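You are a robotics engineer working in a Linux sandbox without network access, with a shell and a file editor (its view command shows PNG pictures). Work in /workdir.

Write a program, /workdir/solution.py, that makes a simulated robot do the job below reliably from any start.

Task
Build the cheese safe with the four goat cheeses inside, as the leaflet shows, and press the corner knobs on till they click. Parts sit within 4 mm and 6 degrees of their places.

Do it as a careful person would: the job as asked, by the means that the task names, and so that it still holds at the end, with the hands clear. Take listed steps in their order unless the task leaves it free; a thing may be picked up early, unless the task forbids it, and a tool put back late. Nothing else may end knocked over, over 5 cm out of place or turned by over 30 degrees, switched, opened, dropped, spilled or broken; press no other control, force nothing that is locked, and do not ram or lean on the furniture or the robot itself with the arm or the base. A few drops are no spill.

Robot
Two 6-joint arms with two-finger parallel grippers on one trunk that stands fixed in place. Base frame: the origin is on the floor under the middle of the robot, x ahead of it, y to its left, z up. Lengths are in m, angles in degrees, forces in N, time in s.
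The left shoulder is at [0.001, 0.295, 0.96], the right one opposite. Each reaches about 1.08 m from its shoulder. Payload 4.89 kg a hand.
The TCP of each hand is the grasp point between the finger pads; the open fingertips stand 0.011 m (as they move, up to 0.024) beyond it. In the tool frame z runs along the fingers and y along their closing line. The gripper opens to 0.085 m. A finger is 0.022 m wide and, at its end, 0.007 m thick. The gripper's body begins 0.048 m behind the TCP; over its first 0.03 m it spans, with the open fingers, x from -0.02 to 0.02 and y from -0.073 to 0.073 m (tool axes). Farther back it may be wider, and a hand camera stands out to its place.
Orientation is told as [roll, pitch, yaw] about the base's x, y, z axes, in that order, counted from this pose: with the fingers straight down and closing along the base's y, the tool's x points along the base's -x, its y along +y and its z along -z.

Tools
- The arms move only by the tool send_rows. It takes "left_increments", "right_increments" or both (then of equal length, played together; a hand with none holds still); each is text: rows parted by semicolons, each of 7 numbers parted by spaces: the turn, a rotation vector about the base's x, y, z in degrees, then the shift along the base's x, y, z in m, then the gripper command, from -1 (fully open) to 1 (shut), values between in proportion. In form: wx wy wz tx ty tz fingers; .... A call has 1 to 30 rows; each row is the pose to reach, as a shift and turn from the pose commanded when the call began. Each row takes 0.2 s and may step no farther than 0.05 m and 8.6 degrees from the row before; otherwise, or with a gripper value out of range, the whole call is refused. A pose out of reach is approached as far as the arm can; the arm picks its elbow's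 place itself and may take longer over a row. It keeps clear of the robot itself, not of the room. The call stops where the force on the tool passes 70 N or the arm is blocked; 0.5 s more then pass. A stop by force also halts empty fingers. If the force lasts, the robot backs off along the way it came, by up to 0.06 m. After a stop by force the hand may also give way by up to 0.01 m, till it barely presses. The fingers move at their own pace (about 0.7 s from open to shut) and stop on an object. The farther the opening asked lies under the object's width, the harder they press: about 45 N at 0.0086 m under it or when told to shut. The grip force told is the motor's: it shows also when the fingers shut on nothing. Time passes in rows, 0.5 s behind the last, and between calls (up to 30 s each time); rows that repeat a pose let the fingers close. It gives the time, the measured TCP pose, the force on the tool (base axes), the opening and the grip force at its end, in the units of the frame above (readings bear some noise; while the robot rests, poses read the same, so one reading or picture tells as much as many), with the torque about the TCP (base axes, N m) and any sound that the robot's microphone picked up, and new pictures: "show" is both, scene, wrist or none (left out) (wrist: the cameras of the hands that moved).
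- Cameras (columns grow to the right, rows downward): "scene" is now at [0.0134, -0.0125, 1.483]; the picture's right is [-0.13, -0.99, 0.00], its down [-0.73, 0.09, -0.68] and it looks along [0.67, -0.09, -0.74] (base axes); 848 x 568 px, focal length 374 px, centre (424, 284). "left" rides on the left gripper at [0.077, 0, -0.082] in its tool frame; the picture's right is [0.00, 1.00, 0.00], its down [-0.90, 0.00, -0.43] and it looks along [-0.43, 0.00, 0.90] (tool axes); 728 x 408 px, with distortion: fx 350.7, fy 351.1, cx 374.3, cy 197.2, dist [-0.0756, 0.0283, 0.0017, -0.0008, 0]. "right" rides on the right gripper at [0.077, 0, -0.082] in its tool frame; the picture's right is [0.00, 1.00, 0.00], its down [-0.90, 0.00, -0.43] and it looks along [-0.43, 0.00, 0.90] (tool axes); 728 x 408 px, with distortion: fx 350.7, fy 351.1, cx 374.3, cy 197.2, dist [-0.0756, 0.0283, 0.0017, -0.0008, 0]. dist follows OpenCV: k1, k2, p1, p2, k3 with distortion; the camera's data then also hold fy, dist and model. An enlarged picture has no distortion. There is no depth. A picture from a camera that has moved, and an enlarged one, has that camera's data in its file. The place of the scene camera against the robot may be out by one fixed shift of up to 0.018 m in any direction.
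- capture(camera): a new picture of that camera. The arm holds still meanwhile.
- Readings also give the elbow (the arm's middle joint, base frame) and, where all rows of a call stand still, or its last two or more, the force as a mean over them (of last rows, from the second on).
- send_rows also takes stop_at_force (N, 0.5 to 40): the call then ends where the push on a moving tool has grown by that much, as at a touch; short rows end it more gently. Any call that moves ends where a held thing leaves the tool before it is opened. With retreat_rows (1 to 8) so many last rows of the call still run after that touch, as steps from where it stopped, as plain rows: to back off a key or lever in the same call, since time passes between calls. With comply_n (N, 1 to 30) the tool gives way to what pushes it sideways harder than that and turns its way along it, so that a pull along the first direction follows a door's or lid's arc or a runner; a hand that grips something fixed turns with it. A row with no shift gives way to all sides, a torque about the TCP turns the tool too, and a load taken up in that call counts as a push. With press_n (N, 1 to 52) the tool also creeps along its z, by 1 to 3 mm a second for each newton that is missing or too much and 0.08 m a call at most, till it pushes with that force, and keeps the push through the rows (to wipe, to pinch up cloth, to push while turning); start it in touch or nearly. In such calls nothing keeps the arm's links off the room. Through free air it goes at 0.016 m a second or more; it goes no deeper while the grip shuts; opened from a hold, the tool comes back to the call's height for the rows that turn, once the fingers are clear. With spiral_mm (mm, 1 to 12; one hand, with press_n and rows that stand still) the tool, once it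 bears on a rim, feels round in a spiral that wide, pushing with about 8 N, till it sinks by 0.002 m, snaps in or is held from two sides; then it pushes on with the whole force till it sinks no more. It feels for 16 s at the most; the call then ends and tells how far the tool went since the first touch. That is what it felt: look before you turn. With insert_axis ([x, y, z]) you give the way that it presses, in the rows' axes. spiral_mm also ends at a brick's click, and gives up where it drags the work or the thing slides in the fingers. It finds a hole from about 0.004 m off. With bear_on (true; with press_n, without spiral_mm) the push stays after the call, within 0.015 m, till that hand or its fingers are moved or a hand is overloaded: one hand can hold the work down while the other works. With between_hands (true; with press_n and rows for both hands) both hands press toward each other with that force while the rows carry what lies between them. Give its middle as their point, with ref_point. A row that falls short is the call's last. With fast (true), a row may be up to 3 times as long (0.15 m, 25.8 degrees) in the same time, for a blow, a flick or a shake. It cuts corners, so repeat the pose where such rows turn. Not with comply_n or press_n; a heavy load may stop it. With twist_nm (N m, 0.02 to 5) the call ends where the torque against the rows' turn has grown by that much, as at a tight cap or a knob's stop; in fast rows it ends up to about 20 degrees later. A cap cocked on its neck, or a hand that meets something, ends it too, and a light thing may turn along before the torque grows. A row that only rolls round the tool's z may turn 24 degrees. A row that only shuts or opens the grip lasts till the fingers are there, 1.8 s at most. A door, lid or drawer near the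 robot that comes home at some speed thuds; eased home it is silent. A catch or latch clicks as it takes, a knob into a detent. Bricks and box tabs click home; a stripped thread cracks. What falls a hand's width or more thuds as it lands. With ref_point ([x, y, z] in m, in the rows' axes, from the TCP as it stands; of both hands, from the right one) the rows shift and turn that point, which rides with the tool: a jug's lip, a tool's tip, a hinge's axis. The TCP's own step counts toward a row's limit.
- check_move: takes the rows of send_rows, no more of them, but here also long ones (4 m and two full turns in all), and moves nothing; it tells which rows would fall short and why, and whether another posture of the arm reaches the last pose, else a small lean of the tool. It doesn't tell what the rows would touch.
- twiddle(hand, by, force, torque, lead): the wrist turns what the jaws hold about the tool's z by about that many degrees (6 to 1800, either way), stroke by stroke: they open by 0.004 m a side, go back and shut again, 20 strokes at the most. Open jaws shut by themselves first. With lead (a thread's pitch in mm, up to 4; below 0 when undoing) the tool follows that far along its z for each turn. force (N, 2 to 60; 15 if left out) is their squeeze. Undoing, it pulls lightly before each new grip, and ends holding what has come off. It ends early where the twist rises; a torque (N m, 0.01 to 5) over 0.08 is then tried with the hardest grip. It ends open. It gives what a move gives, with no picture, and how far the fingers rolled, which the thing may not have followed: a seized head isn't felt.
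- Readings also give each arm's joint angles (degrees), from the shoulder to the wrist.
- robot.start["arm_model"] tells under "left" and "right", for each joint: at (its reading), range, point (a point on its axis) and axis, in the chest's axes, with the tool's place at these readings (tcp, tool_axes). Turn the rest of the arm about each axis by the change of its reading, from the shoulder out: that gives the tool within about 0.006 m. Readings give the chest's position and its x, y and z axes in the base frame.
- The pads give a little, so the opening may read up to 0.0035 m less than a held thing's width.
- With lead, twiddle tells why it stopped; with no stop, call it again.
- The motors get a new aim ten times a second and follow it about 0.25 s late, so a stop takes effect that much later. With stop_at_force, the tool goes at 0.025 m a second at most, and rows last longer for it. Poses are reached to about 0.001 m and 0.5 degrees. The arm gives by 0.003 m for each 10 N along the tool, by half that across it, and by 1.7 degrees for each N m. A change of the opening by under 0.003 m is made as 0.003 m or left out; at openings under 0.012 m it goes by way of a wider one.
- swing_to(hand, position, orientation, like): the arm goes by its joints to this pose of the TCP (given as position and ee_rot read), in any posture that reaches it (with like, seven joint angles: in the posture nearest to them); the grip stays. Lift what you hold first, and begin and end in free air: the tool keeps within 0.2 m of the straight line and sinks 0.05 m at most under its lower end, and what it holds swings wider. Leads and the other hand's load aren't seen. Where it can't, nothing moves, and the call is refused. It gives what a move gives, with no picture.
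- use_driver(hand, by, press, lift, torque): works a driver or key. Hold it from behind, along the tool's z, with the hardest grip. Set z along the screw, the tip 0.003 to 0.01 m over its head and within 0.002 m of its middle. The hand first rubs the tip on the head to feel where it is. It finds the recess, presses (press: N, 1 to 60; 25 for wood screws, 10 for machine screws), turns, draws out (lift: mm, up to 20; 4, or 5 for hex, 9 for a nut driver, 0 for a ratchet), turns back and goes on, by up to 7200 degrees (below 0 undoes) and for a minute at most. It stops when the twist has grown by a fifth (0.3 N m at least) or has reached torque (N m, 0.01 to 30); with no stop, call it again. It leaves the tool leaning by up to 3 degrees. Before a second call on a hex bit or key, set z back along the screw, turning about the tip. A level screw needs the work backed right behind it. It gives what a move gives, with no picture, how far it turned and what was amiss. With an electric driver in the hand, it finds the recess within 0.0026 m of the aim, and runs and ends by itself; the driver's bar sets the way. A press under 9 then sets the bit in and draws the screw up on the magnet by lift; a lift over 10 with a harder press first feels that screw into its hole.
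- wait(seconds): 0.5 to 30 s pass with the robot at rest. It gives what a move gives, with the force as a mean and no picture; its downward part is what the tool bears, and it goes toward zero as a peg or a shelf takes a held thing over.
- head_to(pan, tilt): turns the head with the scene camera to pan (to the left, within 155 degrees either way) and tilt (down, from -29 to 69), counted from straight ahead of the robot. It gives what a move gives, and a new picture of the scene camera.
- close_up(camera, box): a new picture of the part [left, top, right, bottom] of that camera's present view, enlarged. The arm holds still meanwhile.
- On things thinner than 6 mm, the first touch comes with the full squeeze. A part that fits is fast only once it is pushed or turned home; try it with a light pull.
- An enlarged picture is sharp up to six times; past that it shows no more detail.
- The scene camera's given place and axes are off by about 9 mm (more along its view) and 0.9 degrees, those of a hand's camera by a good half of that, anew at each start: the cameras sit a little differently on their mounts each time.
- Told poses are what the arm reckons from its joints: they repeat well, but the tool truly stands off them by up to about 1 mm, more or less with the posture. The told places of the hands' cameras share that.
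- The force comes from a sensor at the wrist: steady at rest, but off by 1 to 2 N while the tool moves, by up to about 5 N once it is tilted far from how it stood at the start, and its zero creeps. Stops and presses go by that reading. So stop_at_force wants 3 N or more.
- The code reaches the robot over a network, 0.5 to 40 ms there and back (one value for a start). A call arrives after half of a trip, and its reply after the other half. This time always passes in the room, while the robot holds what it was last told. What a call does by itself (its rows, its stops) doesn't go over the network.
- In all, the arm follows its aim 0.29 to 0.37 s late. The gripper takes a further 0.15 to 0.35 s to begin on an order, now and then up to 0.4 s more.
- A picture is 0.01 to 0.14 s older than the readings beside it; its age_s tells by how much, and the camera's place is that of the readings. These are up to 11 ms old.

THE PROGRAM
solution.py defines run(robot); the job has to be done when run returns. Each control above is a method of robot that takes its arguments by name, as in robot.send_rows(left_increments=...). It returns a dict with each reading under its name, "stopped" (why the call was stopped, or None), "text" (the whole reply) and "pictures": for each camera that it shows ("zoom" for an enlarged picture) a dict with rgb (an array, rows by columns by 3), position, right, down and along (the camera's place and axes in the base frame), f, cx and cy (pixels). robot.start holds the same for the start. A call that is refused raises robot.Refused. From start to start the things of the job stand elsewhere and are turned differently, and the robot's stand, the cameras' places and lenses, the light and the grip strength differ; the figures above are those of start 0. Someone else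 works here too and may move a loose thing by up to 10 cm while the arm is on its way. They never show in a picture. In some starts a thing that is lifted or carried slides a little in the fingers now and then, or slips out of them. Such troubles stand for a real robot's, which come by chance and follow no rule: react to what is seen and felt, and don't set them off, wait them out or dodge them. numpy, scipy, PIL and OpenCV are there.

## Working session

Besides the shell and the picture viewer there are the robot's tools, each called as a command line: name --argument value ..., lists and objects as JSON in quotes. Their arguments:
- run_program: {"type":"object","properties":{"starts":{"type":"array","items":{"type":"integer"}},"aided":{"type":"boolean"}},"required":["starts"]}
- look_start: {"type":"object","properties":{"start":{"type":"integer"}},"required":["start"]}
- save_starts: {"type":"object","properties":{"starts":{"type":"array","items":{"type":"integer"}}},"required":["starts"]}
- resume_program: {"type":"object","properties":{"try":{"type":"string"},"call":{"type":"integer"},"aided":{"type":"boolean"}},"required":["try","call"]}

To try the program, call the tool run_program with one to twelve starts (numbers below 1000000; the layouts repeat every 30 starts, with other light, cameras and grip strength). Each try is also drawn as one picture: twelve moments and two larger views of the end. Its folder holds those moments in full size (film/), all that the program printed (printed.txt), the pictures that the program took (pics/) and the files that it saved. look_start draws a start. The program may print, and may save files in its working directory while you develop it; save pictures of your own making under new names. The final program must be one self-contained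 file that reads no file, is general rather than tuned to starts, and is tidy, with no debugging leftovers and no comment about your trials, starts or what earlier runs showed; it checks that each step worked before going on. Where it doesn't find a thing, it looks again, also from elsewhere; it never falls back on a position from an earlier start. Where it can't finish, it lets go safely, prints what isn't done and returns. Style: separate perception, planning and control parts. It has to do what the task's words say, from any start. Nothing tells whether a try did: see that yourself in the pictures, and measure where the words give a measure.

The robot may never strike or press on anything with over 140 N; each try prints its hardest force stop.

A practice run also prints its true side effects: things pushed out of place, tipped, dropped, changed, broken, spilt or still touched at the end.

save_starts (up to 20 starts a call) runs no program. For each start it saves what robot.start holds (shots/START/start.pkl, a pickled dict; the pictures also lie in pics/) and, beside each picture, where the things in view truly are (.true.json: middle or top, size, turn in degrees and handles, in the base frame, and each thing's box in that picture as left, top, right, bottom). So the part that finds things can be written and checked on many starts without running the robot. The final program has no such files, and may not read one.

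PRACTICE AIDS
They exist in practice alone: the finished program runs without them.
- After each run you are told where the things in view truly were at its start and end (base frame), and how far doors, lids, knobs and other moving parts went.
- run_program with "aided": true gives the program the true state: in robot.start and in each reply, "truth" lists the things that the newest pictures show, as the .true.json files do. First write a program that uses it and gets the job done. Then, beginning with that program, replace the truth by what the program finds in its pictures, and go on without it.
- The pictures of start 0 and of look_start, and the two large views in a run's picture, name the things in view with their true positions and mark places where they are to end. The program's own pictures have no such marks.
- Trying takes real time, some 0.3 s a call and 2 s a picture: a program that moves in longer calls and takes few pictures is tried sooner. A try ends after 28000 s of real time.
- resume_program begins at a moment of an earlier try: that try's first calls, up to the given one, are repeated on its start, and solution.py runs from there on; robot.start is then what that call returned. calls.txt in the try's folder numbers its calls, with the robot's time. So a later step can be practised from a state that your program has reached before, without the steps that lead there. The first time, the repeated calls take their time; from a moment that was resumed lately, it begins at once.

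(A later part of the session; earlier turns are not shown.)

```bash
cd /workdir; cat dev/mock.py dev/lib.py dev/tools.py dev/rig.py; ls runs runs/008* | head -60
```

```text
"""A crude offline stand-in for the robot (flat rendering, no dynamics), to shake out logic errors."""
import sys,os,glob,json,pickle
exec(''.join(open(f).read() for f in sorted(glob.glob('/workdir/src/*.py')))+open('/workdir/dev/harness.py').read()+"\n_RESUME=''\n")
LAYOUT={RACK:[(-.3,.105,0)],CHEESE:[(u,-.105,0) for u in(.15,.23,.31,.39)],POST:[(u,v,0) for u in(.145,.2) for v in(-.035,.025)],PANEL:[(u,-.061,90) for u in(-.418,-.362,-.306)],FRONT:[(-.25,-.061,90)],ROOF:[(.34,.05,0)],KNOB:[(u,v,0) for u in(-.14,-.195) for v in(-.107,-.047)]}
COL={FLOOR:(215,150,70),RACK:(215,180,120),CHEESE:(225,225,210),POST:(220,185,110),PANEL:(50,110,85),FRONT:(150,40,35),ROOF:(220,190,115),KNOB:(70,38,25)}
DARK=(60,35,25)
def painted(k):
    out=[(s,COL[k]) for s in k.shape.solids]
    if k is ROOF: out=[out[0]]+[(s,DARK) for s,c in out[1:]]
    if k is FRONT: out[-2]=(out[-2][0],(220,215,190)); out[-1]=(out[-1][0],(200,160,60))
    for i,m in enumerate(k.shape.marks): out.append((Solid(np.vstack([m+[0,0,1e-4],m-[0,0,1e-3]])),(50,55,60) if k is FLOOR and i==0 else DARK))
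    return out
PAINT={k:painted(k) for k in COL}
class Mock:
    class Refused(Exception): pass
    def __init__(s,n,events=()):
        s.st=st=pickle.load(open(f'/workdir/shots/{n}/start.pkl','rb')); s.rng=np.random.default_rng(n); s.events=list(events); s.n=0
        t=[t for t in json.load(open(f'/workdir/shots/{n}/pics/000_scene.true.json'))['things'] if 'floor' in t['name']][0]
        s.F=F=shift([*t['centre'][:2],0.742])@turn(t['yaw']*Z); s.floor=Part(FLOOR,F)
        s.parts=[Part(k,F@shift([u,v,0])@turn(a*Z)) for k,L in LAYOUT.items() for u,v,a in L]
        s.static=[(block(.7,.32,-.05,-.004),(200,140,70),F@shift([0,.1,0])),(box((-.46,.46),(-.146,.184),(-.004,0)),(125,128,135),F)]
        s.static+=[(so,DARK,p.pose) for p in s.parts if p.kind.stand for so in p.kind.stand.solids]
        s.tool={h:frame(Rotation.from_euler('xyz',st[h+'_ee_rot'],degrees=True).as_matrix(),st[h+'_position'])@DOWN for h in('left','right')}
        s.w=0.085; s.f=0; s.held=None; s.t=0; s.err=np.eye(4); s.clicked=set()
        s.cam=inverse(s.tool['right'])@View(st['pictures']['right']).told
        s.mount=shift(s.rng.normal(0,.003,3))@turn(s.rng.normal(0,.3,3)); s.smount=shift(s.rng.normal(0,.005,3))@turn(s.rng.normal(0,.5,3))
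        s.start={**st,**s.read()}; s.rays={}
    def read(s,stopped=None,sound=''):
        r=dict(t=s.t,stopped=stopped,text=sound,pictures={})
        for h in s.tool:
            T=s.tool[h]@(s.err if h=='right' else np.eye(4))
            r[h+'_position']=list(T[:3,3].round(4).tolist()); r[h+'_ee_rot']=Rotation.from_matrix((T@DOWN)[:3,:3]).as_euler('xyz',degrees=True).round(1).tolist()
            r[h+'_ft_force']=[0,0,0]; r[h+'_moment']=[0,0,0]; r[h+'_gripper_width']=round(s.w,4) if h=='right' else .085; r[h+'_gripper_force']=s.f
        r['truth']=[dict(name=_NAMES[p.kind.name],centre=apply(p.pose,p.kind.height/2*Z),yaw=yaw_of(p.pose),tilt=round(angle_between(p.pose[:3,2],Z))) for p in [s.floor,*s.parts]]
        return r
    def render(s,pic,told,mount,extra):
        v=View({**pic,'position':told[:3,3],'right':told[:3,0],'down':told[:3,1],'along':told[:3,2]},mount); W,H=v.size
        if W not in s.rays:
            xy=(np.dstack(np.meshgrid(np.arange(W),np.arange(H)))-v.middle)/v.focal
            if v.distortion is not None: xy=cv2.undistortPoints(xy.reshape(-1,1,2),np.eye(3),np.array(v.distortion,float)).reshape(H,W,2)
            s.rays[W]=np.dstack([xy,np.ones((H,W))]).astype(np.float32)
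        R=s.rays[W]; im=np.zeros((H,W,3),np.float32)+(110,60,50); dep=np.full((H,W),9.,np.float32)
        for so,col,T in s.static+[(so,c,p.pose) for p in [s.floor,*s.parts] for so,c in PAINT[p.kind]]+extra:
            L=inverse(v.pose)@T; c=apply(L,so.corners)
            if c[:,2].max()<0.01: continue
            if c[:,2].min()<0.02: x0,y0,x1,y1=0,0,W,H
            else: px=v.pixels(c); m=3+0.04*np.ptp(px,axis=0).max(); x0,y0=np.maximum(px.min(0)-m,0).astype(int); x1,y1=np.minimum(px.max(0)+m,(W,H)).astype(int)
            if x1<=x0 or y1<=y0: continue
            n=(so.planes[:,:3]@L[:3,:3].T).astype(np.float32); d=(so.planes[:,3]-n@L[:3,3]).astype(np.float32)
            rate=R[y0:y1,x0:x1]@n.T; rate[np.abs(rate)<1e-9]=1e-9; t=-d/rate
            en=np.where(rate<0,t,-1); k=en.argmax(-1); en=en.max(-1); hit=(en<np.where(rate>0,t,9).min(-1))&(en>0)&(en<dep[y0:y1,x0:x1])
            sh=0.68+0.32*(so.planes[:,:3]@T[:3,:3].T)@unit(np.array([-.45,.2,.87]))
            dep[y0:y1,x0:x1][hit]=en[hit]; im[y0:y1,x0:x1][hit]=sh[k[hit]][:,None]*col
        im=cv2.GaussianBlur(im,(0,0),0.8)+s.rng.normal(0,1.5,im.shape)
        return {**pic,'rgb':im.clip(0,255).astype(np.uint8),'position':told[:3,3],'right':told[:3,0],'down':told[:3,1],'along':told[:3,2]}
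    def tick(s):
        s.n+=1
        for e in list(s.events):
            if e(s): s.events.remove(e)
    def capture(s,camera):
        s.tick(); pic=s.st['pictures'][camera]; T=s.tool['right']@s.err
        p=s.render(pic,View(pic).told,s.smount,[]) if camera=='scene' else s.render(pic,T@s.cam,s.mount,[(so,(30,30,30),T) for so in fingers(round(s.w,3)).solids])
        return dict(stopped=None,text='',pictures={camera:p},truth=s.read()['truth'])
    def head_to(s,pan,tilt): return s.capture('scene')
    def wait(s,seconds): return s.read()
    def support(s,p):
        """The height at which the part comes to rest where it is, and the slot's pose if it's over one."""
        k=p.kind
        for sl in k.slots:
            for a in np.arange(0,360,k.symmetry) if k.symmetry else [yaw_of(inverse(s.floor.pose@sl)@p.pose)]:
                S=s.floor.pose@sl@turn(a*Z); low=k.body.corners[k.body.corners[:,2]<1e-4]
                miss=np.linalg.norm((apply(S,low)-apply(p.pose,low))[:,:2],axis=1).max()
                if miss<0.0018 or (not k.travel and miss<0.01): return S[2,3],(S if k.travel else None)
                if miss<0.01: return S[2,3]+k.travel,None
        inside=np.abs(apply(inverse(s.floor.pose),p.pose[:3,3])[:2]).max()<0.095
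        return 0.742+(max(0.03,*[q.pose[2,3]-.742+.01 for q in s.parts if q.kind in(RACK,ROOF) and q is not p and distance(q.pose,s.floor.pose)<.16]+[0]) if inside else 0),None
    def send_rows(s,left_increments=None,right_increments=None,**kw):
        s.tick(); h='left' if left_increments else 'right'; rows=np.array([[float(x) for x in r.split()] for r in (left_increments or right_increments).split(';')])
        A=prev=s.tool[h]; assert len(rows)<=30 and np.abs(rows[:,6]).max()<=1; stopped=None; sound=''
        for r in rows:
            B=displaced(A,r[:3],r[3:6]); a,d=difference(prev,B)
            if np.linalg.norm(a)>8.6 or np.linalg.norm(d)>0.05: raise s.Refused('row too long')
            prev=B
        s.t+=0.2*len(rows)+0.7
        if h=='left': s.tool[h]=B; return s.read()
        if np.abs(rows[:,:6]).max()>1e-4: s.err=shift(s.rng.normal(0,.0002,3))@turn(s.rng.normal(0,.1,3))
        want=(1-rows[-1,6])/2*.085
        if s.held and want>s.held[0].kind.hold.width+.001: s.drop()
        for r in rows:
            B=displaced(A,r[:3],r[3:6]); T=B@s.err
            if s.held:
                p,G=s.held; old=p.pose; p.pose=T@inverse(G); z,S=s.support(p); sinking=p.pose[2,3]<old[2,3]-0.001 and np.linalg.norm((p.pose-old)[:2,3])<0.004
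                if p.kind is KNOB and S is not None and id(p) not in s.clicked and sinking and p.pose[2,3]<z+0.003:
                    if kw.get('stop_at_force',70)<15: z+=0.003
                    else: s.clicked.add(id(p)); sound='sound: a click'
                if p.pose[2,3]<z-0.0005 and sinking:
                    B=raised(B,z-p.pose[2,3]); p.pose=raised(p.pose,z-p.pose[2,3]); stopped='stopped: the force on the tool changed'
            s.tool[h]=B; T=B@s.err
            pts=apply(T,hand(round(max(s.w,want),3)).skin)
            for q in [s.floor,*s.parts]:
                if not(s.held and q is s.held[0]) and q.kind.body.gap(apply(inverse(q.pose),pts)).min()<-0.001: print('MOCK: hand touches',q.kind.name,'call',s.n)
            if stopped: break
        if not s.held:
            s.w=want; s.f=0 if want>0.001 else 45
            for p in s.parts:
                c=apply(inverse(T)@p.pose,p.kind.hold.height*Z)
                if want<p.kind.hold.width and np.linalg.norm(c)<0.022 and abs(c[1])<0.012:
                    p.pose=shift(-c[1]*T[:3,1])@p.pose; s.held=(p,inverse(p.pose)@T); s.w=p.kind.hold.width; s.f=5 if want else 45
        return s.read(stopped,sound)
    def drop(s):
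        p=s.held[0]; s.held=None; z,S=s.support(p); hz=p.pose[2,3]
        p.pose=levelled(p.pose) if S is None else S.copy(); p.pose[2,3]=hz if p.kind is KNOB and S is not None and id(p) not in s.clicked and hz<z+.011 else z
    def report(s):
        bad=[]
        for p in s.parts:
            d=min(distance(p.pose,s.floor.pose@sl) for sl in p.kind.slots)
            if d>0.003: bad.append((p.kind.name,round(d,3)))
        print('MOCK RESULT',bad or 'all in place','clicks',len(s.clicked))
if __name__=='__main__':
    os.makedirs('/tmp/mock',exist_ok=True); os.chdir('/tmp/mock'); ev=[]
    if len(sys.argv)>2: exec(open('/workdir/dev/events.py').read()); ev=eval(sys.argv[2])
    m=Mock(int(sys.argv[1]),ev); run(m); m.report()
import glob as _g
exec(''.join(open(f).read() for f in sorted(_g.glob('/workdir/src/*.py'))+['/workdir/dev/tools.py']))
import json
NAMES={'rack':'drying rack','cheese':'goat cheese','post':'grooved post','gauze panel':'gauze panel','front panel':'front panel','roof':'safe roof','knob':'corner knob','floor':'cheese safe floor'}
def tpose(t): return shift([*t['centre'][:2],0.742])@turn(t['yaw']*Z)
LAYOUT={RACK:[(-.3,.105,0)],CHEESE:[(u,-.105,0) for u in(.15,.23,.31,.39)],POST:[(u,v,0) for u in(.145,.2) for v in(-.035,.025)],PANEL:[(u,-.061,90) for u in(-.418,-.362,-.306)],FRONT:[(-.25,-.061,90)],ROOF:[(.34,.05,0)],KNOB:[(u,v,0) for u in(-.14,-.195) for v in(-.107,-.047)]}
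def true_world(F):
    w=World(Area(F,(-.55,.55),(-.146,.184)),F)
    for k,L in LAYOUT.items():
        for u,v,a in L:
            p=F@shift([u,v,0])@turn(a*Z); w.loose.append(Part(k,p))
            if k.stand: w.stands.append(Part(k,p))
    return w
import pickle,glob,sys,time,os
from PIL import Image
np.set_printoptions(precision=4,suppress=True,linewidth=200)
def loadpic(p): return pickle.load(open(p,'rb'))
def overlay(view,bodies,name=None,scale=2,others=(),crop=None):
    im=cv2.resize(view.rgb.astype(np.uint8),None,fx=scale,fy=scale,interpolation=cv2.INTER_CUBIC)
    for sh,T in bodies:
        e=EdgeSamples(view,sh,T,others,0.001,count=600)
        if not len(e.points): continue
        m,t=e.match(np.zeros(len(e.points)),max(1,0.0004/e.pixel))
        for o,mm,tt in zip(e.origins,m,t):
            c=(0,255,0) if tt>0.12 and abs(mm)<max(1,0.0004/e.pixel) else (255,0,255)
            cv2.circle(im,tuple(np.round(((o+0.5)*scale-0.5)*16).astype(int)),12,c,-1,cv2.LINE_AA,4)
    if crop: im=im[crop[1]*scale:crop[3]*scale,crop[0]*scale:crop[2]*scale]
    if name: Image.fromarray(im).save(name)
    return im
def sheet(ims,cols,name):
    h=max(i.shape[0] for i in ims);w=max(i.shape[1] for i in ims);rows=(len(ims)+cols-1)//cols
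    W=np.zeros((h*rows,w*cols,3),np.uint8)
    for k,i in enumerate(ims): W[h*(k//cols):h*(k//cols)+i.shape[0],w*(k%cols):w*(k%cols)+i.shape[1]]=i
    Image.fromarray(W).save(name)
def backproject(view,px,z):
    xy=(np.array(px,float)-view.middle)/view.focal
    if view.distortion is not None:
        xy=cv2.undistortPoints(xy.reshape(-1,1,2),np.eye(3),np.array(view.distortion)).reshape(xy.shape)
    d=np.concatenate([xy,np.ones(xy.shape[:-1]+(1,))],-1)@view.pose[:3,:3].T
    o=view.pose[:3,3]
    return o+d*((z-o[2])/d[...,2:])
def rectify(view,T,xr,yr,res):
    xs=np.arange(*xr,res);ys=np.arange(*yr,res)[::-1]
    P=np.dstack([*np.meshgrid(xs,ys),np.zeros((len(ys),len(xs)))])
    return cv2.remap(view.rgb,view.project(apply(T,P)).astype(np.float32),None,cv2.INTER_CUBIC).clip(0,255).astype(np.uint8)
def escore(sh,T,views,others=(),wmm=0.25):
    tot=[]
    for v in views:
        e=EdgeSamples(v,sh,T,others,0.001,count=600)
        if len(e.points)<5: continue
        m,t=e.match(np.zeros(len(e.points)),max(0.6,wmm*1e-3/e.pixel)); tot.append(t.mean())
    return np.mean(tot)
def tune(fn,par,items,spread,steps=(0.0006,0.0003,0.00015),keys=None,others=()):
    """items: list of (pose, views)"""
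    par=dict(par); items=[list(i) for i in items]
    for st in steps:
        for rep in range(2):
            sh=fn(**par)
            for it in items: it[0]=fit_shape(sh,it[0],it[1],spread,others,reaches=(0.002,0.001)).pose
            for k in keys or par:
                c=[par[k]+d*st for d in(-2,-1,0,1,2)]
                sc=[]
                for x in c:
                    try: s=fn(**{**par,k:x}); sc.append(np.mean([escore(s,T,V,others,max(0.2,st*700)) for T,V in items]))
                    except Exception as ex: sc.append(0)
                par[k]=c[int(np.argmax(sc))]
    return {k:round(float(v),5) for k,v in par.items()},[i[0] for i in items]
NOTES=[]
def note(*a): NOTES.append(a)
def records(run):
    f=open(f'/workdir/runs/{run}/rec.pkl','rb'); out=[]; cps={}
    while True:
        try: e=pickle.load(f)
        except EOFError: break
        if e[0]=='checkpoint': cps[e[1]]=e[2]
        else: out.append(e)
    return out,cps
def told(r,h='right'): return frame(Rotation.from_euler('xyz',r[h+'_ee_rot'],degrees=True).as_matrix(),r[h+'_position'])@DOWN
def recview(R,n,mount=np.eye(4),cam='right'):
    p=dict(R[n][2]['pictures'][cam]); p['rgb']=cv2.imdecode(p['rgb'],1)
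    r=[e[2] for e in R[:n+1] if 'right_position' in e[2]][-1]
    v=View(p,mount,[(fingers(round(r['right_gripper_width'],3)),told(r))] if cam!='scene' else ()); v.tool=told(r); v.truth=R[n][2].get('truth'); return v
import pickle,time
from PIL import Image
np.set_printoptions(precision=4,suppress=True,linewidth=200)
DOWN=turn([0,180,0])
def gcmd(w): return float(np.clip(1-2*w/0.085,-1,1))
def tip(w): return 0.011+np.sqrt(0.0575**2-(w/2-0.0055)**2)-0.044
class Rig:
    def __init__(s,robot,h='right',w=0.085):
        s.r=robot; s.h=h; s.last=robot.start; s.w=w; s.cmd=s.pose()
    def pose(s): return frame(Rotation.from_euler('xyz',s.last[s.h+'_ee_rot'],degrees=True).as_matrix(),s.last[s.h+'_position'])@DOWN
    def go(s,*Ts,w=None,step=0.045,rstep=8.4,hold=0,tag='',**kw):
        if w is not None: s.w=w
        rows=[];A=s.cmd
        for B in Ts or [s.cmd]:
            r,d=difference(A,B); n=int(max(1,np.ceil(np.linalg.norm(d)/step),np.ceil(np.linalg.norm(r)/rstep)))
            rows+=[displaced(A,r*(i+1)/n,d*(i+1)/n) for i in range(n)]; A=B
        rows+=[A]*hold
        while rows:
            ch,rows=rows[:30],rows[30:]
            txt=';'.join(' '.join('%.5f'%x for x in [*np.concatenate(difference(s.cmd,T)),gcmd(s.w)]) for T in ch)
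            t0=time.time();ts=s.last['t']; s.last=L=s.r.send_rows(**{s.h+'_increments':txt},**kw); s.cmd=ch[-1]
            r,d=difference(s.cmd,s.pose()); h=s.h
            ex=[l for l in L['text'].split('\n') if not l.startswith(('left_','right_','chest','head','t:','right joints','left joints'))]
            print('%s %.0f/%.1f e'%(tag,time.time()-t0,L['t']-ts),(d*1000).round(1),r.round(1),'F',L[h+'_ft_force'],'M',L[h+'_moment'],'w',L[h+'_gripper_width'],L[h+'_gripper_force'],'el',L[h+'_joint angles'][3],L['stopped'] or '',ex or '')
            if L['stopped'] or 'press_n' in kw or np.linalg.norm(d)>0.005: s.cmd=s.pose(); break
        return s.last
    def save(s,name,pic,r):
        pic=dict(pic); pic['tool']=s.pose(); pic['truth']=r.get('truth'); pic['width']=s.last['right_gripper_width']
        pickle.dump(pic,open(name+'.pkl','wb')); Image.fromarray(pic['rgb']).save(name+'.png'); return pic
    def cap(s,name,cam='right'):
        r=s.r.capture(camera=cam); return s.save(name,r['pictures'][cam],r)
    def zoom(s,name,box,cam='right'):
        r=s.r.close_up(camera=cam,box=[int(b) for b in box]); return s.save(name,r['pictures']['zoom'],r)
    def zoomat(s,name,P,w=122,cam='right'):
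        if cam=='scene': v=View(s.scene)
        else:
            v=View(s.r.start['pictures']['right'] if 'right' in s.r.start.get('pictures',{}) else CAM0); v.told=s.pose()@frame(np.array([[0,-.9033,-.429],[1,0,0],[0,-.429,.9033]]),[0.0775,0.0069,-0.0865])
        c=v.project(np.array([P]))[0];W,H=v.size;h=w*H/W
        l=np.clip(c[0]-w/2,0,W-w);t=np.clip(c[1]-h/2,0,H-h)
        return s.zoom(name,[l,t,l+w,t+h],cam)
CAM0=dict(rgb=np.zeros((408,728,3)),right=X,down=Y,along=Z,position=Z,f=350.7,cx=374.3,cy=197.2,dist=[-0.0756, 0.0283, 0.0017, -0.0008, 0])
F=shift([0.8273,-0.2665,0.7425])@turn([0,0,-44.87])
def G(u,v,z,yaw,tilt=0):
    "tool pose; yaw in the base frame"
    return shift(apply(F,[u,v,z]))@turn([0,0,yaw+0.13])@turn([0,-tilt,0])@DOWN
def up(T,h): return shift([0,0,h])@T
def truth(r,name):
    for t in r.get('truth') or []:
        if name in t['name']: print('    T',t['name'],apply(inverse(shift([0.829,-0.267,0.742])@turn([0,0,-45])),t['centre']),t['yaw'],t['tilt'],t['size'])
runs:
003_start0
004_start0
005_start0
006_start101
006_start102
006_start103
006_start104
006_start105
006_start106
007_start0
008_start201
008_start202
008_start203

runs/008_start201:
calls.txt
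film
film.png
log.txt
pics
printed.txt
rec.pkl
solution.py

runs/008_start202:
calls.txt
film
film.png
log.txt
pics
printed.txt
rec.pkl
solution.py

runs/008_start203:
calls.txt
film
film.png
log.txt
pics
printed.txt
rec.pkl
solution.py
```

View /workdir/start0/pics/000_scene.png

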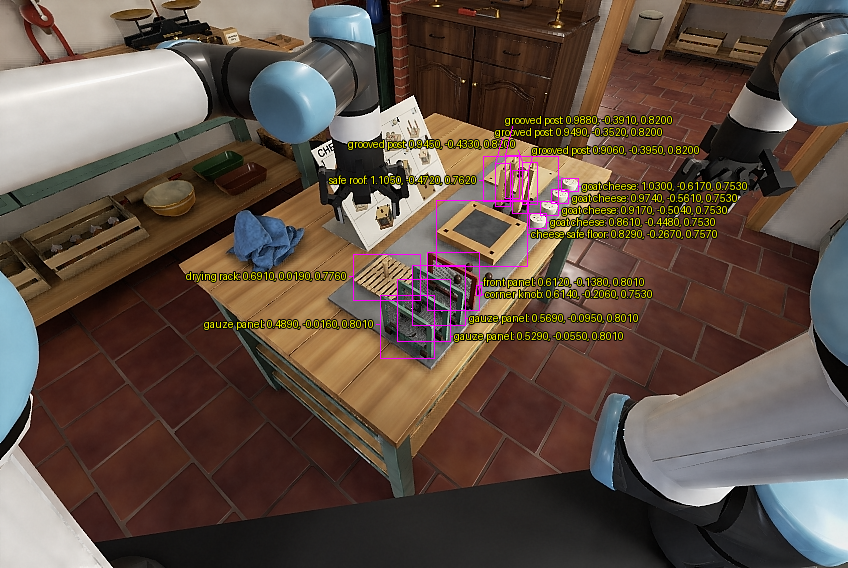

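```bash
cd /workdir; cut -c1-260 runs/008_start203/log.txt | head -150
```

```text
   #1 2.1 send_rows n1  [0.4926, -0.5494, 1.0853] [0.1, 0.0, -0.2] F [-0.1, 0.4, 0.4] M [-0.08, -0.02, -0.01] w 0.0851 0.1  
   #2 capture
  board [0.0, 0.32]
   #3 5.5 send_rows n10  [0.7247, -0.1949, 0.9923] [-0.3, -19.9, -45.4] F [-0.3, 1.2, -0.9] M [-0.23, -0.05, -0.04] w 0.0851 0.0  
   #4 capture
   #5 8.2 send_rows n9  [0.9536, -0.5171, 0.9928] [0.6, -9.9, 14.3] F [-0.1, 1.1, -1.3] M [-0.16, -0.03, -0.01] w 0.0851 0.1  
   #6 capture
   #7 11.9 send_rows n15  [0.8309, -0.3017, 0.9925] [-0.2, -0.2, 134.6] F [0.3, 0.2, -0.1] M [-0.06, 0.06, 0.01] w 0.0851 0.0  
   #8 capture
   #9 14.8 send_rows n11  [0.7952, -0.3017, 0.9937] [-0.1, 0.2, 44.2] F [0.3, 0.5, 0.0] M [-0.07, 0.04, 0.01] w 0.0851 0.0  
   #10 capture
   #11 16.9 send_rows n7  [0.5854, -0.0871, 0.9923] [-0.3, -0.2, 44.3] F [0.1, 0.7, 0.0] M [-0.11, 0.01, -0.01] w 0.0851 0.1  
   #12 capture
mount (-0.2 4.5 -4.1 mm; 0.1 -0.4 0.2) q 0.89 floor [ 0.8088 -0.2788  0.7422] err(-2.0 0.9 0.1; yaw 90.2 tilt 0)
  board [0.03, 0.4]
  found front panel 0.5246 0.7767 2951.609
  found gauze panel 0.4896 0.9167 1188.0
  found gauze panel 0.5202 0.8797 873.0
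  found gauze panel 0.4264 0.8953 1146.0
  found roof 0.4634 0.8421 3088.8473
  found rack 0.86 0.7352 7336.0822
  found cheese 0.8805 0.8835 309.0
  found cheese 0.8986 0.8714 420.0
  found cheese 0.8581 0.8523 264.0
  found cheese 0.9037 0.777 444.0
  found post 0.4971 0.7984 2247.0
  found post 0.3328 0.8319 1428.0
  found post 0.3748 0.8365 1872.0
  found post 0.3013 0.7951 1581.0
  found knob 0.8674 0.9255 282.0
  found knob 0.779 0.96 225.0
  found knob 0.8297 0.931 261.0
  found knob 0.8328 0.8765 243.0
found {'rack': 1, 'chees': 4, 'post': 4, 'gauze': 3, 'front': 1, 'roof': 1, 'knob': 4}
   front panel [-0.2496 -0.0626  0.0018] -90.0 err(1.9 -5.7 1.4; yaw -179.8 tilt 0)
   gauze panel [-0.4188 -0.06   -0.0004] 89.7 err(0.1 2.3 -0.7; yaw -0.1 tilt 0)
   gauze panel [-0.3057 -0.0726 -0.0001] 90.0 err(-12.1 1.0 -0.4; yaw 0.2 tilt 0)
   gauze panel [-0.3622 -0.06   -0.0002] 89.8 err(0.3 0.9 -0.5; yaw 0.0 tilt 0)
   roof [ 0.3407  0.0491 -0.0007] -0.1 err(-0.5 -1.9 -0.5; yaw 0.1 tilt 0)
   rack [-0.2994  0.1039  0.0013] -0.1 err(-0.2 -3.2 1.9; yaw 0.1 tilt 0)
   cheese [ 0.1513 -0.1056 -0.0003] -0.0 err(0.1 -1.8 -0.2; yaw 0.2 tilt 0)
   cheese [ 0.2318 -0.1056 -0.0006] -0.0 err(0.7 -2.2 -0.5; yaw 0.2 tilt 0)
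   cheese [ 0.3906 -0.1064 -0.0006] -0.0 err(-0.3 -2.5 -0.4; yaw 0.2 tilt 0)
   cheese [ 0.3107 -0.1059  0.    ] -0.0 err(-1.0 -2.2 0.2; yaw 0.2 tilt 0)
   post [0.1456 0.025  0.0004] -89.7 err(1.3 -0.5 1.1; yaw -89.5 tilt 0)
   post [0.2009 0.0254 0.0003] -0.2 err(-0.3 -0.7 0.9; yaw -0.0 tilt 0)
   post [ 0.1455 -0.0349  0.0009] -1.1 err(-1.0 -1.2 1.6; yaw -0.9 tilt 0)
   post [ 0.2007 -0.0346  0.001 ] -1.0 err(-0.2 -1.4 1.7; yaw -0.8 tilt 0)
   knob [-0.14   -0.1079  0.0008] -0.0 err(54.6 -1.8 1.4; yaw 0.2 tilt 0)
   knob [-0.1951 -0.0482  0.001 ] -0.0 err(-0.6 58.0 1.6; yaw 0.2 tilt 0)
   knob [-0.1399 -0.0479  0.001 ] -0.0 err(54.6 58.2 1.7; yaw 0.2 tilt 0)
   knob [-0.195  -0.1081  0.0015] -0.0 err(-0.5 -2.0 2.1; yaw 0.2 tilt 0)
== call 12 t 17 cpu 19 built 0
  job rack 0 0 90 0 0.0623
   #13 36.0 send_rows n4  [0.6692, 0.005, 0.8722] [0.4, 0.2, 45.3] F [-0.2, 1.0, 0.5] M [-0.18, -0.04, -0.01] w 0.0399 0.1  
   #14 capture
 loose rack q 0.86/4709 (-0.2 2.4 -0.2 mm; 0.0 0.0 0.0) err(-0.4 -0.8 1.8; yaw 0.2 tilt 0)
   #15 38.9 send_rows n2 {'stop_at_force': 4} [0.6713, 0.0081, 0.8176] [0.0, -0.3, 45.3] F [-0.1, 0.7, 0.2] M [-0.12, 0.01, -0.02] w 0.0399 0.1  
   #16 40.3 send_rows n1  [0.6713, 0.0082, 0.8178] [0.0, -0.3, 45.3] F [-0.1, 0.9, 0.5] M [-0.12, 0.0, 0.0] w 0.0158 41.3  
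   #17 41.4 send_rows n2  [0.6715, 0.0079, 0.8298] [0.0, -0.3, 45.3] F [0.4, 0.0, -0.6] M [-0.01, 0.03, -0.01] w 0.0158 41.6  
   #18 44.8 send_rows n13  [0.8092, -0.2788, 0.8592] [0.0, -0.3, 45.3] F [0.3, 0.6, -0.1] M [-0.1, 0.05, -0.02] w 0.0158 42.1  
   #19 capture
 held rack safe q 0.97/1067 err(-0.7 -1.5 1.0; yaw 0.2 tilt 0) held q 0.87/5165 vs grip (-1.1 -0.2 0.1 mm; -0.1 0.2 -0.1) vs seat (-1.1 -1.0 11.3 mm; 0.1 0.2 -0.0) err(-0.2 -1.0 1.3; yaw 0.2 tilt 0)
  miss 0.0015
   #20 45.7 send_rows n1  [0.8105, -0.2781, 0.8603] [-0.4, 0.1, 45.3] F [-0.1, 0.6, -0.5] M [-0.12, -0.02, -0.02] w 0.0158 41.7  
   #21 46.5 send_rows n1  [0.8102, -0.279, 0.8589] [0.0, -0.3, 45.3] F [0.3, 0.4, -0.5] M [-0.08, 0.03, -0.01] w 0.0158 41.5  
   #22 47.4 send_rows n1  [0.8116, -0.2782, 0.8607] [-0.1, -0.3, 45.3] F [0.0, 0.8, -0.4] M [-0.13, 0.0, 0.0] w 0.0158 41.9  
   #23 48.2 send_rows n1  [0.8103, -0.2794, 0.8598] [-0.4, 0.1, 45.3] F [-0.2, 1.4, -0.2] M [-0.24, 0.0, -0.01] w 0.0158 41.5  
   #24 capture
 held rack safe q 1.00/871 err(-0.7 -1.7 0.7; yaw 0.1 tilt 0) held q 0.87/5185 vs grip (-0.3 0.2 -0.5 mm; -0.0 0.0 0.0) vs seat (0.3 -0.8 11.7 mm; -0.3 -0.2 0.0) err(-0.4 -0.7 1.4; yaw 0.2 tilt 1)
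  miss 0.0009
   #25 49.1 send_rows n1  [0.8103, -0.278, 0.86] [0.0, -0.3, 45.3] F [0.2, 0.6, -0.1] M [-0.11, 0.03, 0.0] w 0.0158 41.8  
   #26 49.9 send_rows n1  [0.8101, -0.2794, 0.8598] [-0.5, -0.6, 45.3] F [0.1, 0.5, -0.9] M [-0.1, 0.01, -0.01] w 0.0158 42.1  
   #27 50.7 send_rows n1  [0.8102, -0.2793, 0.8601] [-0.4, 0.1, 45.3] F [-0.1, 0.9, -0.7] M [-0.13, 0.01, -0.02] w 0.0158 41.6  
   #28 51.5 send_rows n1  [0.8103, -0.2791, 0.8605] [-0.1, -0.3, 45.3] F [0.1, 0.8, -0.3] M [-0.14, 0.02, 0.0] w 0.0158 41.8  
   #29 capture
 held rack safe q 0.96/1151 err(-0.5 -1.7 0.8; yaw 0.2 tilt 0) held q 0.87/5181 vs grip (0.1 -0.2 0.1 mm; -0.0 -0.0 0.0) vs seat (-0.3 -0.3 12.4 mm; 0.1 0.1 0.0) err(-0.0 -1.1 1.2; yaw 0.2 tilt 0)
  miss 0.0005
   #30 52.6 send_rows n1 {'stop_at_force': 5} [0.8115, -0.2789, 0.8509] [-0.1, -0.3, 45.3] F [0.6, 1.2, -0.2] M [-0.2, 0.08, 0.01] w 0.0158 41.5  
   #31 53.8 send_rows n1 {'stop_at_force': 4} [0.8105, -0.2791, 0.8476] [-0.1, -0.3, 45.3] F [-0.2, 1.2, 1.5] M [-0.19, 0.02, -0.01] w 0.0158 41.7 stopped in row 1 (right hand): the force on the tool changed by as much as was asked; the  
  gap rack -0.0005
   #32 55.0 send_rows n1  [0.8105, -0.2791, 0.8476] [-0.1, -0.3, 45.3] F [-0.1, 1.3, 0.6] M [-0.21, 0.0, -0.01] w 0.0403 0.0  
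   #33 56.2 send_rows n3  [0.8106, -0.2792, 0.9015] [-0.1, -0.3, 45.3] F [-0.6, 0.6, -0.1] M [-0.11, -0.07, 0.0] w 0.0403 0.0  
   #34 capture
 placed rack q 0.87/4858 (-0.2 -0.2 0.4 mm; -0.0 0.0 -0.0) err(-0.5 -1.7 1.2; yaw 0.2 tilt 0)
== call 34 t 56 cpu 20 built 1
  job cheese 3 0 135 0 8.7385
   #35 62.7 send_rows n13  [0.8988, -0.5169, 0.8196] [0.0, -0.1, 89.9] F [0.0, 1.1, 0.9] M [-0.16, 0.0, 0.01] w 0.0624 0.0  
   #36 capture
 loose cheese q 0.87/330 (-2.0 1.7 0.5 mm; 0.0 0.0 0.0) err(-1.3 -0.5 0.0; yaw 0.2 tilt 0)
   #37 65.5 send_rows n2 {'stop_at_force': 4} [0.8988, -0.5143, 0.7672] [0.1, 0.4, 90.4] F [0.0, 0.6, 0.7] M [-0.12, 0.02, 0.0] w 0.0624 0.0  
   #38 66.7 send_rows n1  [0.8988, -0.5143, 0.7673] [0.0, 0.4, 90.3] F [-0.1, 1.1, 0.9] M [-0.18, -0.02, 0.0] w 0.0502 3.5  
   #39 67.7 send_rows n2  [0.8991, -0.5145, 0.7794] [0.1, 0.4, 90.3] F [0.1, 0.4, -0.2] M [-0.06, 0.02, -0.02] w 0.0502 3.3  
   #40 74.8 send_rows n20  [0.8094, -0.2316, 0.821] [0.0, 0.3, 90.3] F [-0.1, 0.6, -0.5] M [-0.13, 0.0, -0.02] w 0.0502 3.2  
   #41 capture
 held cheese safe q 0.96/1052 err(-0.9 -1.3 1.5; yaw 0.1 tilt 0) held q 0.98/321 vs grip (-0.8 -0.6 0.6 mm; -0.0 0.0 0.0) vs seat (-0.7 -0.7 11.5 mm; 0.2 0.2 0.2) err(-0.8 -0.1 0.4; yaw 0.3 tilt 0)
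  miss 0.0011
   #42 75.7 send_rows n1  [0.8104, -0.2319, 0.8207] [-0.1, 0.3, 89.8] F [-0.2, 1.3, -0.5] M [-0.23, -0.01, -0.01] w 0.0502 3.5  
   #43 76.5 send_rows n1  [0.8102, -0.2314, 0.8223] [0.0, 0.8, 90.3] F [-0.3, 0.7, -0.1] M [-0.12, -0.04, -0.03] w 0.0502 3.1  
   #44 77.3 send_rows n1  [0.8104, -0.2312, 0.8207] [-0.1, 0.3, 89.8] F [-0.2, 0.3, 0.0] M [-0.08, -0.03, -0.02] w 0.0502 3.6  
   #45 78.2 send_rows n1  [0.8102, -0.2319, 0.8219] [0.0, 0.8, 90.3] F [-0.2, 0.7, -0.4] M [-0.13, 0.0, -0.01] w 0.0502 3.0  
   #46 capture
 held cheese safe q 0.97/1037 err(-0.9 -1.6 1.1; yaw 0.1 tilt 0) held q 0.98/333 vs grip (0.0 -0.2 -0.0 mm; -0.1 -0.1 0.0) vs seat (0.2 -0.3 12.7 mm; -0.2 -0.3 0.2) err(-1.3 0.0 0.2; yaw 0.3 tilt 1)
  miss 0.0004
   #47 79.2 send_rows n1 {'stop_at_force': 5} [0.8104, -0.2321, 0.8119] [-0.1, 0.3, 89.8] F [0.5, 0.6, -0.4] M [-0.1, 0.09, 0.02] w 0.0502 3.6  
   #48 80.4 send_rows n1 {'stop_at_force': 3} [0.8107, -0.2312, 0.8076] [-0.1, 0.3, 90.3] F [-0.3, 0.9, 0.3] M [-0.15, 0.0, 0.0] w 0.0502 6.2 stopped in row 1 (right hand): the force on the tool changed by as much as was asked; the  
  gap cheese -0.0016
   #49 81.4 send_rows n1  [0.8107, -0.2312, 0.8076] [-0.1, 0.3, 90.3] F [0.0, 0.8, 0.4] M [-0.14, 0.02, 0.01] w 0.0624 0.2  
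   #50 82.6 send_rows n3  [0.8099, -0.2313, 0.8603] [-0.1, 0.3, 90.3] F [0.1, 1.0, -0.8] M [-0.18, 0.02, -0.03] w 0.0624 0.0  
   #51 capture
 placed cheese q 0.95/300 (-0.2 0.4 0.5 mm; -0.0 -0.0 0.0) err(-1.4 -1.2 0.7; yaw 0.1 tilt 0)
== call 51 t 83 cpu 26 built 2
  job cheese 1 0 135 0 6.518
   #52 87.7 send_rows n15  [0.8428, -0.4596, 0.8207] [0.4, 0.3, 90.2] F [0.2, 0.6, 0.6] M [-0.08, 0.04, -0.02] w 0.0624 0.0  
   #53 capture
 loose cheese q 0.85/330 (-2.1 1.6 0.6 mm; 0.0 0.0 -0.0) err(-2.1 -0.2 0.4; yaw 0.2 tilt 0)
   #54 90.6 send_rows n2 {'stop_at_force': 4} [0.8403, -0.4574, 0.7676] [-0.2, -0.1, 90.2] F [0.1, 0.6, 0.6] M [-0.11, 0.01, -0.02] w 0.0624 0.0  
   #55 91.8 send_rows n1  [0.8403, -0.4574, 0.7677] [-0.2, -0.1, 90.2] F [-0.2, 0.6, 0.5] M [-0.1, -0.08, -0.02] w 0.0495 3.9  
   #56 92.8 send_rows n2  [0.8405, -0.4574, 0.7795] [-0.2, -0.1, 90.2] F [0.4, 0.9, -0.5] M [-0.15, 0.07, 0.0] w 0.0495 4.2  
   #57 96.1 send_rows n11  [0.8096, -0.325, 0.8207] [0.1, -0.1, 90.2] F [0.2, 0.5, -0.4] M [-0.1, 0.02, -0.01] w 0.0495 3.6  
   #58 capture
 held cheese safe q 0.98/1260 err(-0.8 -1.5 0.8; yaw 0.1 tilt 0) held q 0.95/396 vs grip (-0.3 -1.2 0.4 mm; 0.0 0.0 0.0) vs seat (-0.2 -1.2 11.5 mm; 0.0 0.0 0.1) err(-1.1 -1.0 0.8; yaw 0.2 tilt 0)
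  miss 0.0012
   #59 97.0 send_rows n1  [0.8108, -0.3255, 0.8213] [0.1, -0.1, 90.2] F [0.0, 0.3, -0.9] M [-0.08, 0.01, -0.03] w 0.0495 4.3  
   #60 97.8 send_rows n1  [0.811, -0.3234, 0.8213] [0.1, -0.1, 89.7] F [0.0, 0.8, -0.6] M [-0.12, -0.01, 0.0] w 0.0495 3.2  
   #61 98.6 send_rows n1  [0.8097, -0.3243, 0.8213] [0.1, -0.2, 90.2] F [0.0, 0.7, -0.8] M [-0.12, 0.0, -0.01] w 0.0495 3.8  
   #62 99.5 send_rows n1  [0.8108, -0.3243, 0.8211] [0.1, -0.1, 90.2] F [-0.2, 0.7, -0.6] M [-0.13, -0.03, -0.02] w 0.0495 3.9  
   #63 capture
 held cheese safe q 0.98/1065 err(-0.9 -1.4 0.5; yaw 0.1 tilt 0) held q 0.97/402 vs grip (-0.2 0.1 -0.2 mm; -0.0 -0.0 -0.0) vs seat (0.1 0.1 12.0 mm; -0.0 -0.0 0.1) err(-0.9 -0.9 1.0; yaw 0.2 tilt 0)
  miss 0.0002
   #64 100.5 send_rows n1 {'stop_at_force': 5} [0.8105, -0.3242, 0.8122] [0.1, -0.1, 90.2] F [-0.2, 0.5, -0.6] M [-0.1, -0.04, -0.01] w 0.0495 4.0  
   #65 101.6 send_rows n1 {'stop_at_force': 3} [0.8108, -0.3242, 0.8081] [0.1, -0.1, 90.2] F [-0.4, 0.9, 0.4] M [-0.13, -0.04, 0.0] w 0.0502 3.8 stopped in row 1 (right hand): the force on the tool changed by as much as was asked; the  
  gap cheese -0.001
   #66 102.8 send_rows n1  [0.8108, -0.3242, 0.8081] [0.1, -0.1, 90.2] F [0.0, 0.7, 0.3] M [-0.12, 0.01, 0.0] w 0.0624 0.1  
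   #67 104.0 send_rows n3  [0.8111, -0.3244, 0.8613] [0.1, -0.1, 90.2] F [-0.1, 0.2, 0.0] M [-0.03, 0.01, -0.02] w 0.0624 0.1  
   #68 capture
 placed cheese q 0.88/336 (0.1 -0.4 0.8 mm; 0.0 0.0 -0.0) err(-1.1 -1.1 0.7; yaw 0.1 tilt 0)
== call 68 t 104 cpu 28 built 3
  job cheese 2 0 45 5 16.76
   #69 110.4 send_rows n15  [0.9486, -0.5737, 0.8211] [0.0, -5.0, 0.0] F [0.2, 1.1, -0.4] M [-0.2, 0.04, -0.03] w 0.0624 0.1  
   #70 capture
 loose cheese q 0.99/327 (-0.1 0.4 0.1 mm; 0.0 0.0 -0.0) err(-1.1 -1.8 0.3; yaw 0.2 tilt 0)
   #71 113.2 send_rows n2 {'stop_at_force': 4} [0.954, -0.5723, 0.7678] [0.0, -5.0, 0.5] F [-0.2, 0.7, 0.0] M [-0.13, -0.01, 0.0] w 0.0624 0.1  
   #72 114.4 send_rows n1  [0.954, -0.5723, 0.768] [0.0, -5.0, 0.5] F [0.3, 1.0, -0.1] M [-0.2, 0.03, -0.01] w 0.0502 3.8  
   #73 115.4 send_rows n2  [0.954, -0.5724, 0.7803] [0.0, -5.0, 0.5] F [0.2, 0.6, -0.8] M [-0.08, 0.04, -0.03] w 0.0502 4.3  
   #74 121.4 send_rows n16  [0.8555, -0.2779, 0.8213] [-0.1, -4.9, 0.0] F [0.3, 0.7, -0.8] M [-0.13, 0.05, -0.01] w 0.0502 4.0  
   #75 capture
 held cheese safe q 0.97/1024 err(-0.3 -1.5 1.2; yaw 0.2 tilt 0) held q 0.94/318 vs grip (0.3 0.7 0.3 mm; -0.0 0.0 -0.0) vs seat (-0.3 1.2 11.2 mm; -0.1 -0.1 -0.2) err(-0.2 -1.1 0.9; yaw -0.0 tilt 0)
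  miss 0.0014
   #76 122.3 send_rows n1  [0.8544, -0.2789, 0.8223] [-0.1, -4.9, 0.0] F [-0.1, 0.7, -0.7] M [-0.11, 0.0, -0.01] w 0.0502 4.1  
```

```bash
cd /workdir; cat runs/008_start203/printed.txt | cut -c1-400 | tail -30; grep -n "stopped\|left the" runs/008_start202/log.txt | cut -c1-300; tail -12 runs/008_start202/log.txt | cut -c1-300
```

```text
mount (-0.2 4.5 -4.1 mm; 0.1 -0.4 0.2) q 0.89 floor [ 0.8088 -0.2788  0.7422] err(-2.0 0.9 0.1; yaw 90.2 tilt 0)
found {'rack': 1, 'chees': 4, 'post': 4, 'gauze': 3, 'front': 1, 'roof': 1, 'knob': 4}
Not finished: the arm was stopped (stopped in row 1 (right hand): the force on the tool changed by as much as was asked; the commanded pose now lies on the row's line, as far along as the tool got).
end: calls 222 t 293.3 cpu 44
90:   #40 63.5 send_rows n1 {'stop_at_force': 4} [0.8282, -0.268, 0.8466] [-0.2, 0.0, 45.1] F [0.1, -0.4, 0.8] M [0.04, 0.07, 0.0] w 0.016 32.5 stopped in row 1 (right hand): the force on the tool changed by as much as was asked; the  
103:   #48 76.4 send_rows n2  [0.9152, -0.5043, 0.7724] [0.0, 0.0, 89.9] F [-0.4, 0.3, 0.4] M [-0.07, -0.05, -0.03] w 0.05 3.3 stopped in row 1 (right hand): the held thing left the tool; the commanded pose is now the 
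   #42 66.0 send_rows n3  [0.8279, -0.2683, 0.9007] [-0.2, 0.0, 45.1] F [-0.2, 0.0, -0.3] M [-0.02, -0.01, -0.01] w 0.0396 0.1  
   #43 capture
 placed rack q 0.89/5185 (0.5 -0.5 -0.2 mm; -0.1 0.1 -0.2) err(-1.7 -0.6 1.6; yaw -0.1 tilt 0)
== call 43 t 66 cpu 18 built 1
  job cheese 1 0 135 0 8.7447
   #44 71.0 send_rows n11  [0.9154, -0.5056, 0.8216] [0.0, 0.0, 89.9] F [0.0, 0.4, 0.3] M [-0.09, 0.0, -0.01] w 0.0616 0.1  
   #45 capture
 loose cheese q 1.00/369 (-0.2 0.6 0.1 mm; 0.0 0.0 0.0) err(-0.6 -1.2 1.2; yaw 0.0 tilt 0)
   #46 73.8 send_rows n2 {'stop_at_force': 4} [0.9153, -0.5045, 0.768] [0.0, 0.0, 89.9] F [-0.2, 0.1, 0.6] M [0.01, -0.02, 0.01] w 0.0616 0.1  
   #47 75.8 send_rows n1  [0.9152, -0.5045, 0.7684] [0.0, 0.0, 89.9] F [-0.1, 0.1, 0.8] M [-0.01, 0.0, 0.01] w 0.0491 0.0  
   #48 76.4 send_rows n2  [0.9152, -0.5043, 0.7724] [0.0, 0.0, 89.9] F [-0.4, 0.3, 0.4] M [-0.07, -0.05, -0.03] w 0.05 3.3 stopped in row 1 (right hand): the held thing left the tool; the commanded pose is now the 
end: calls 48 t 76.4 cpu 19
```

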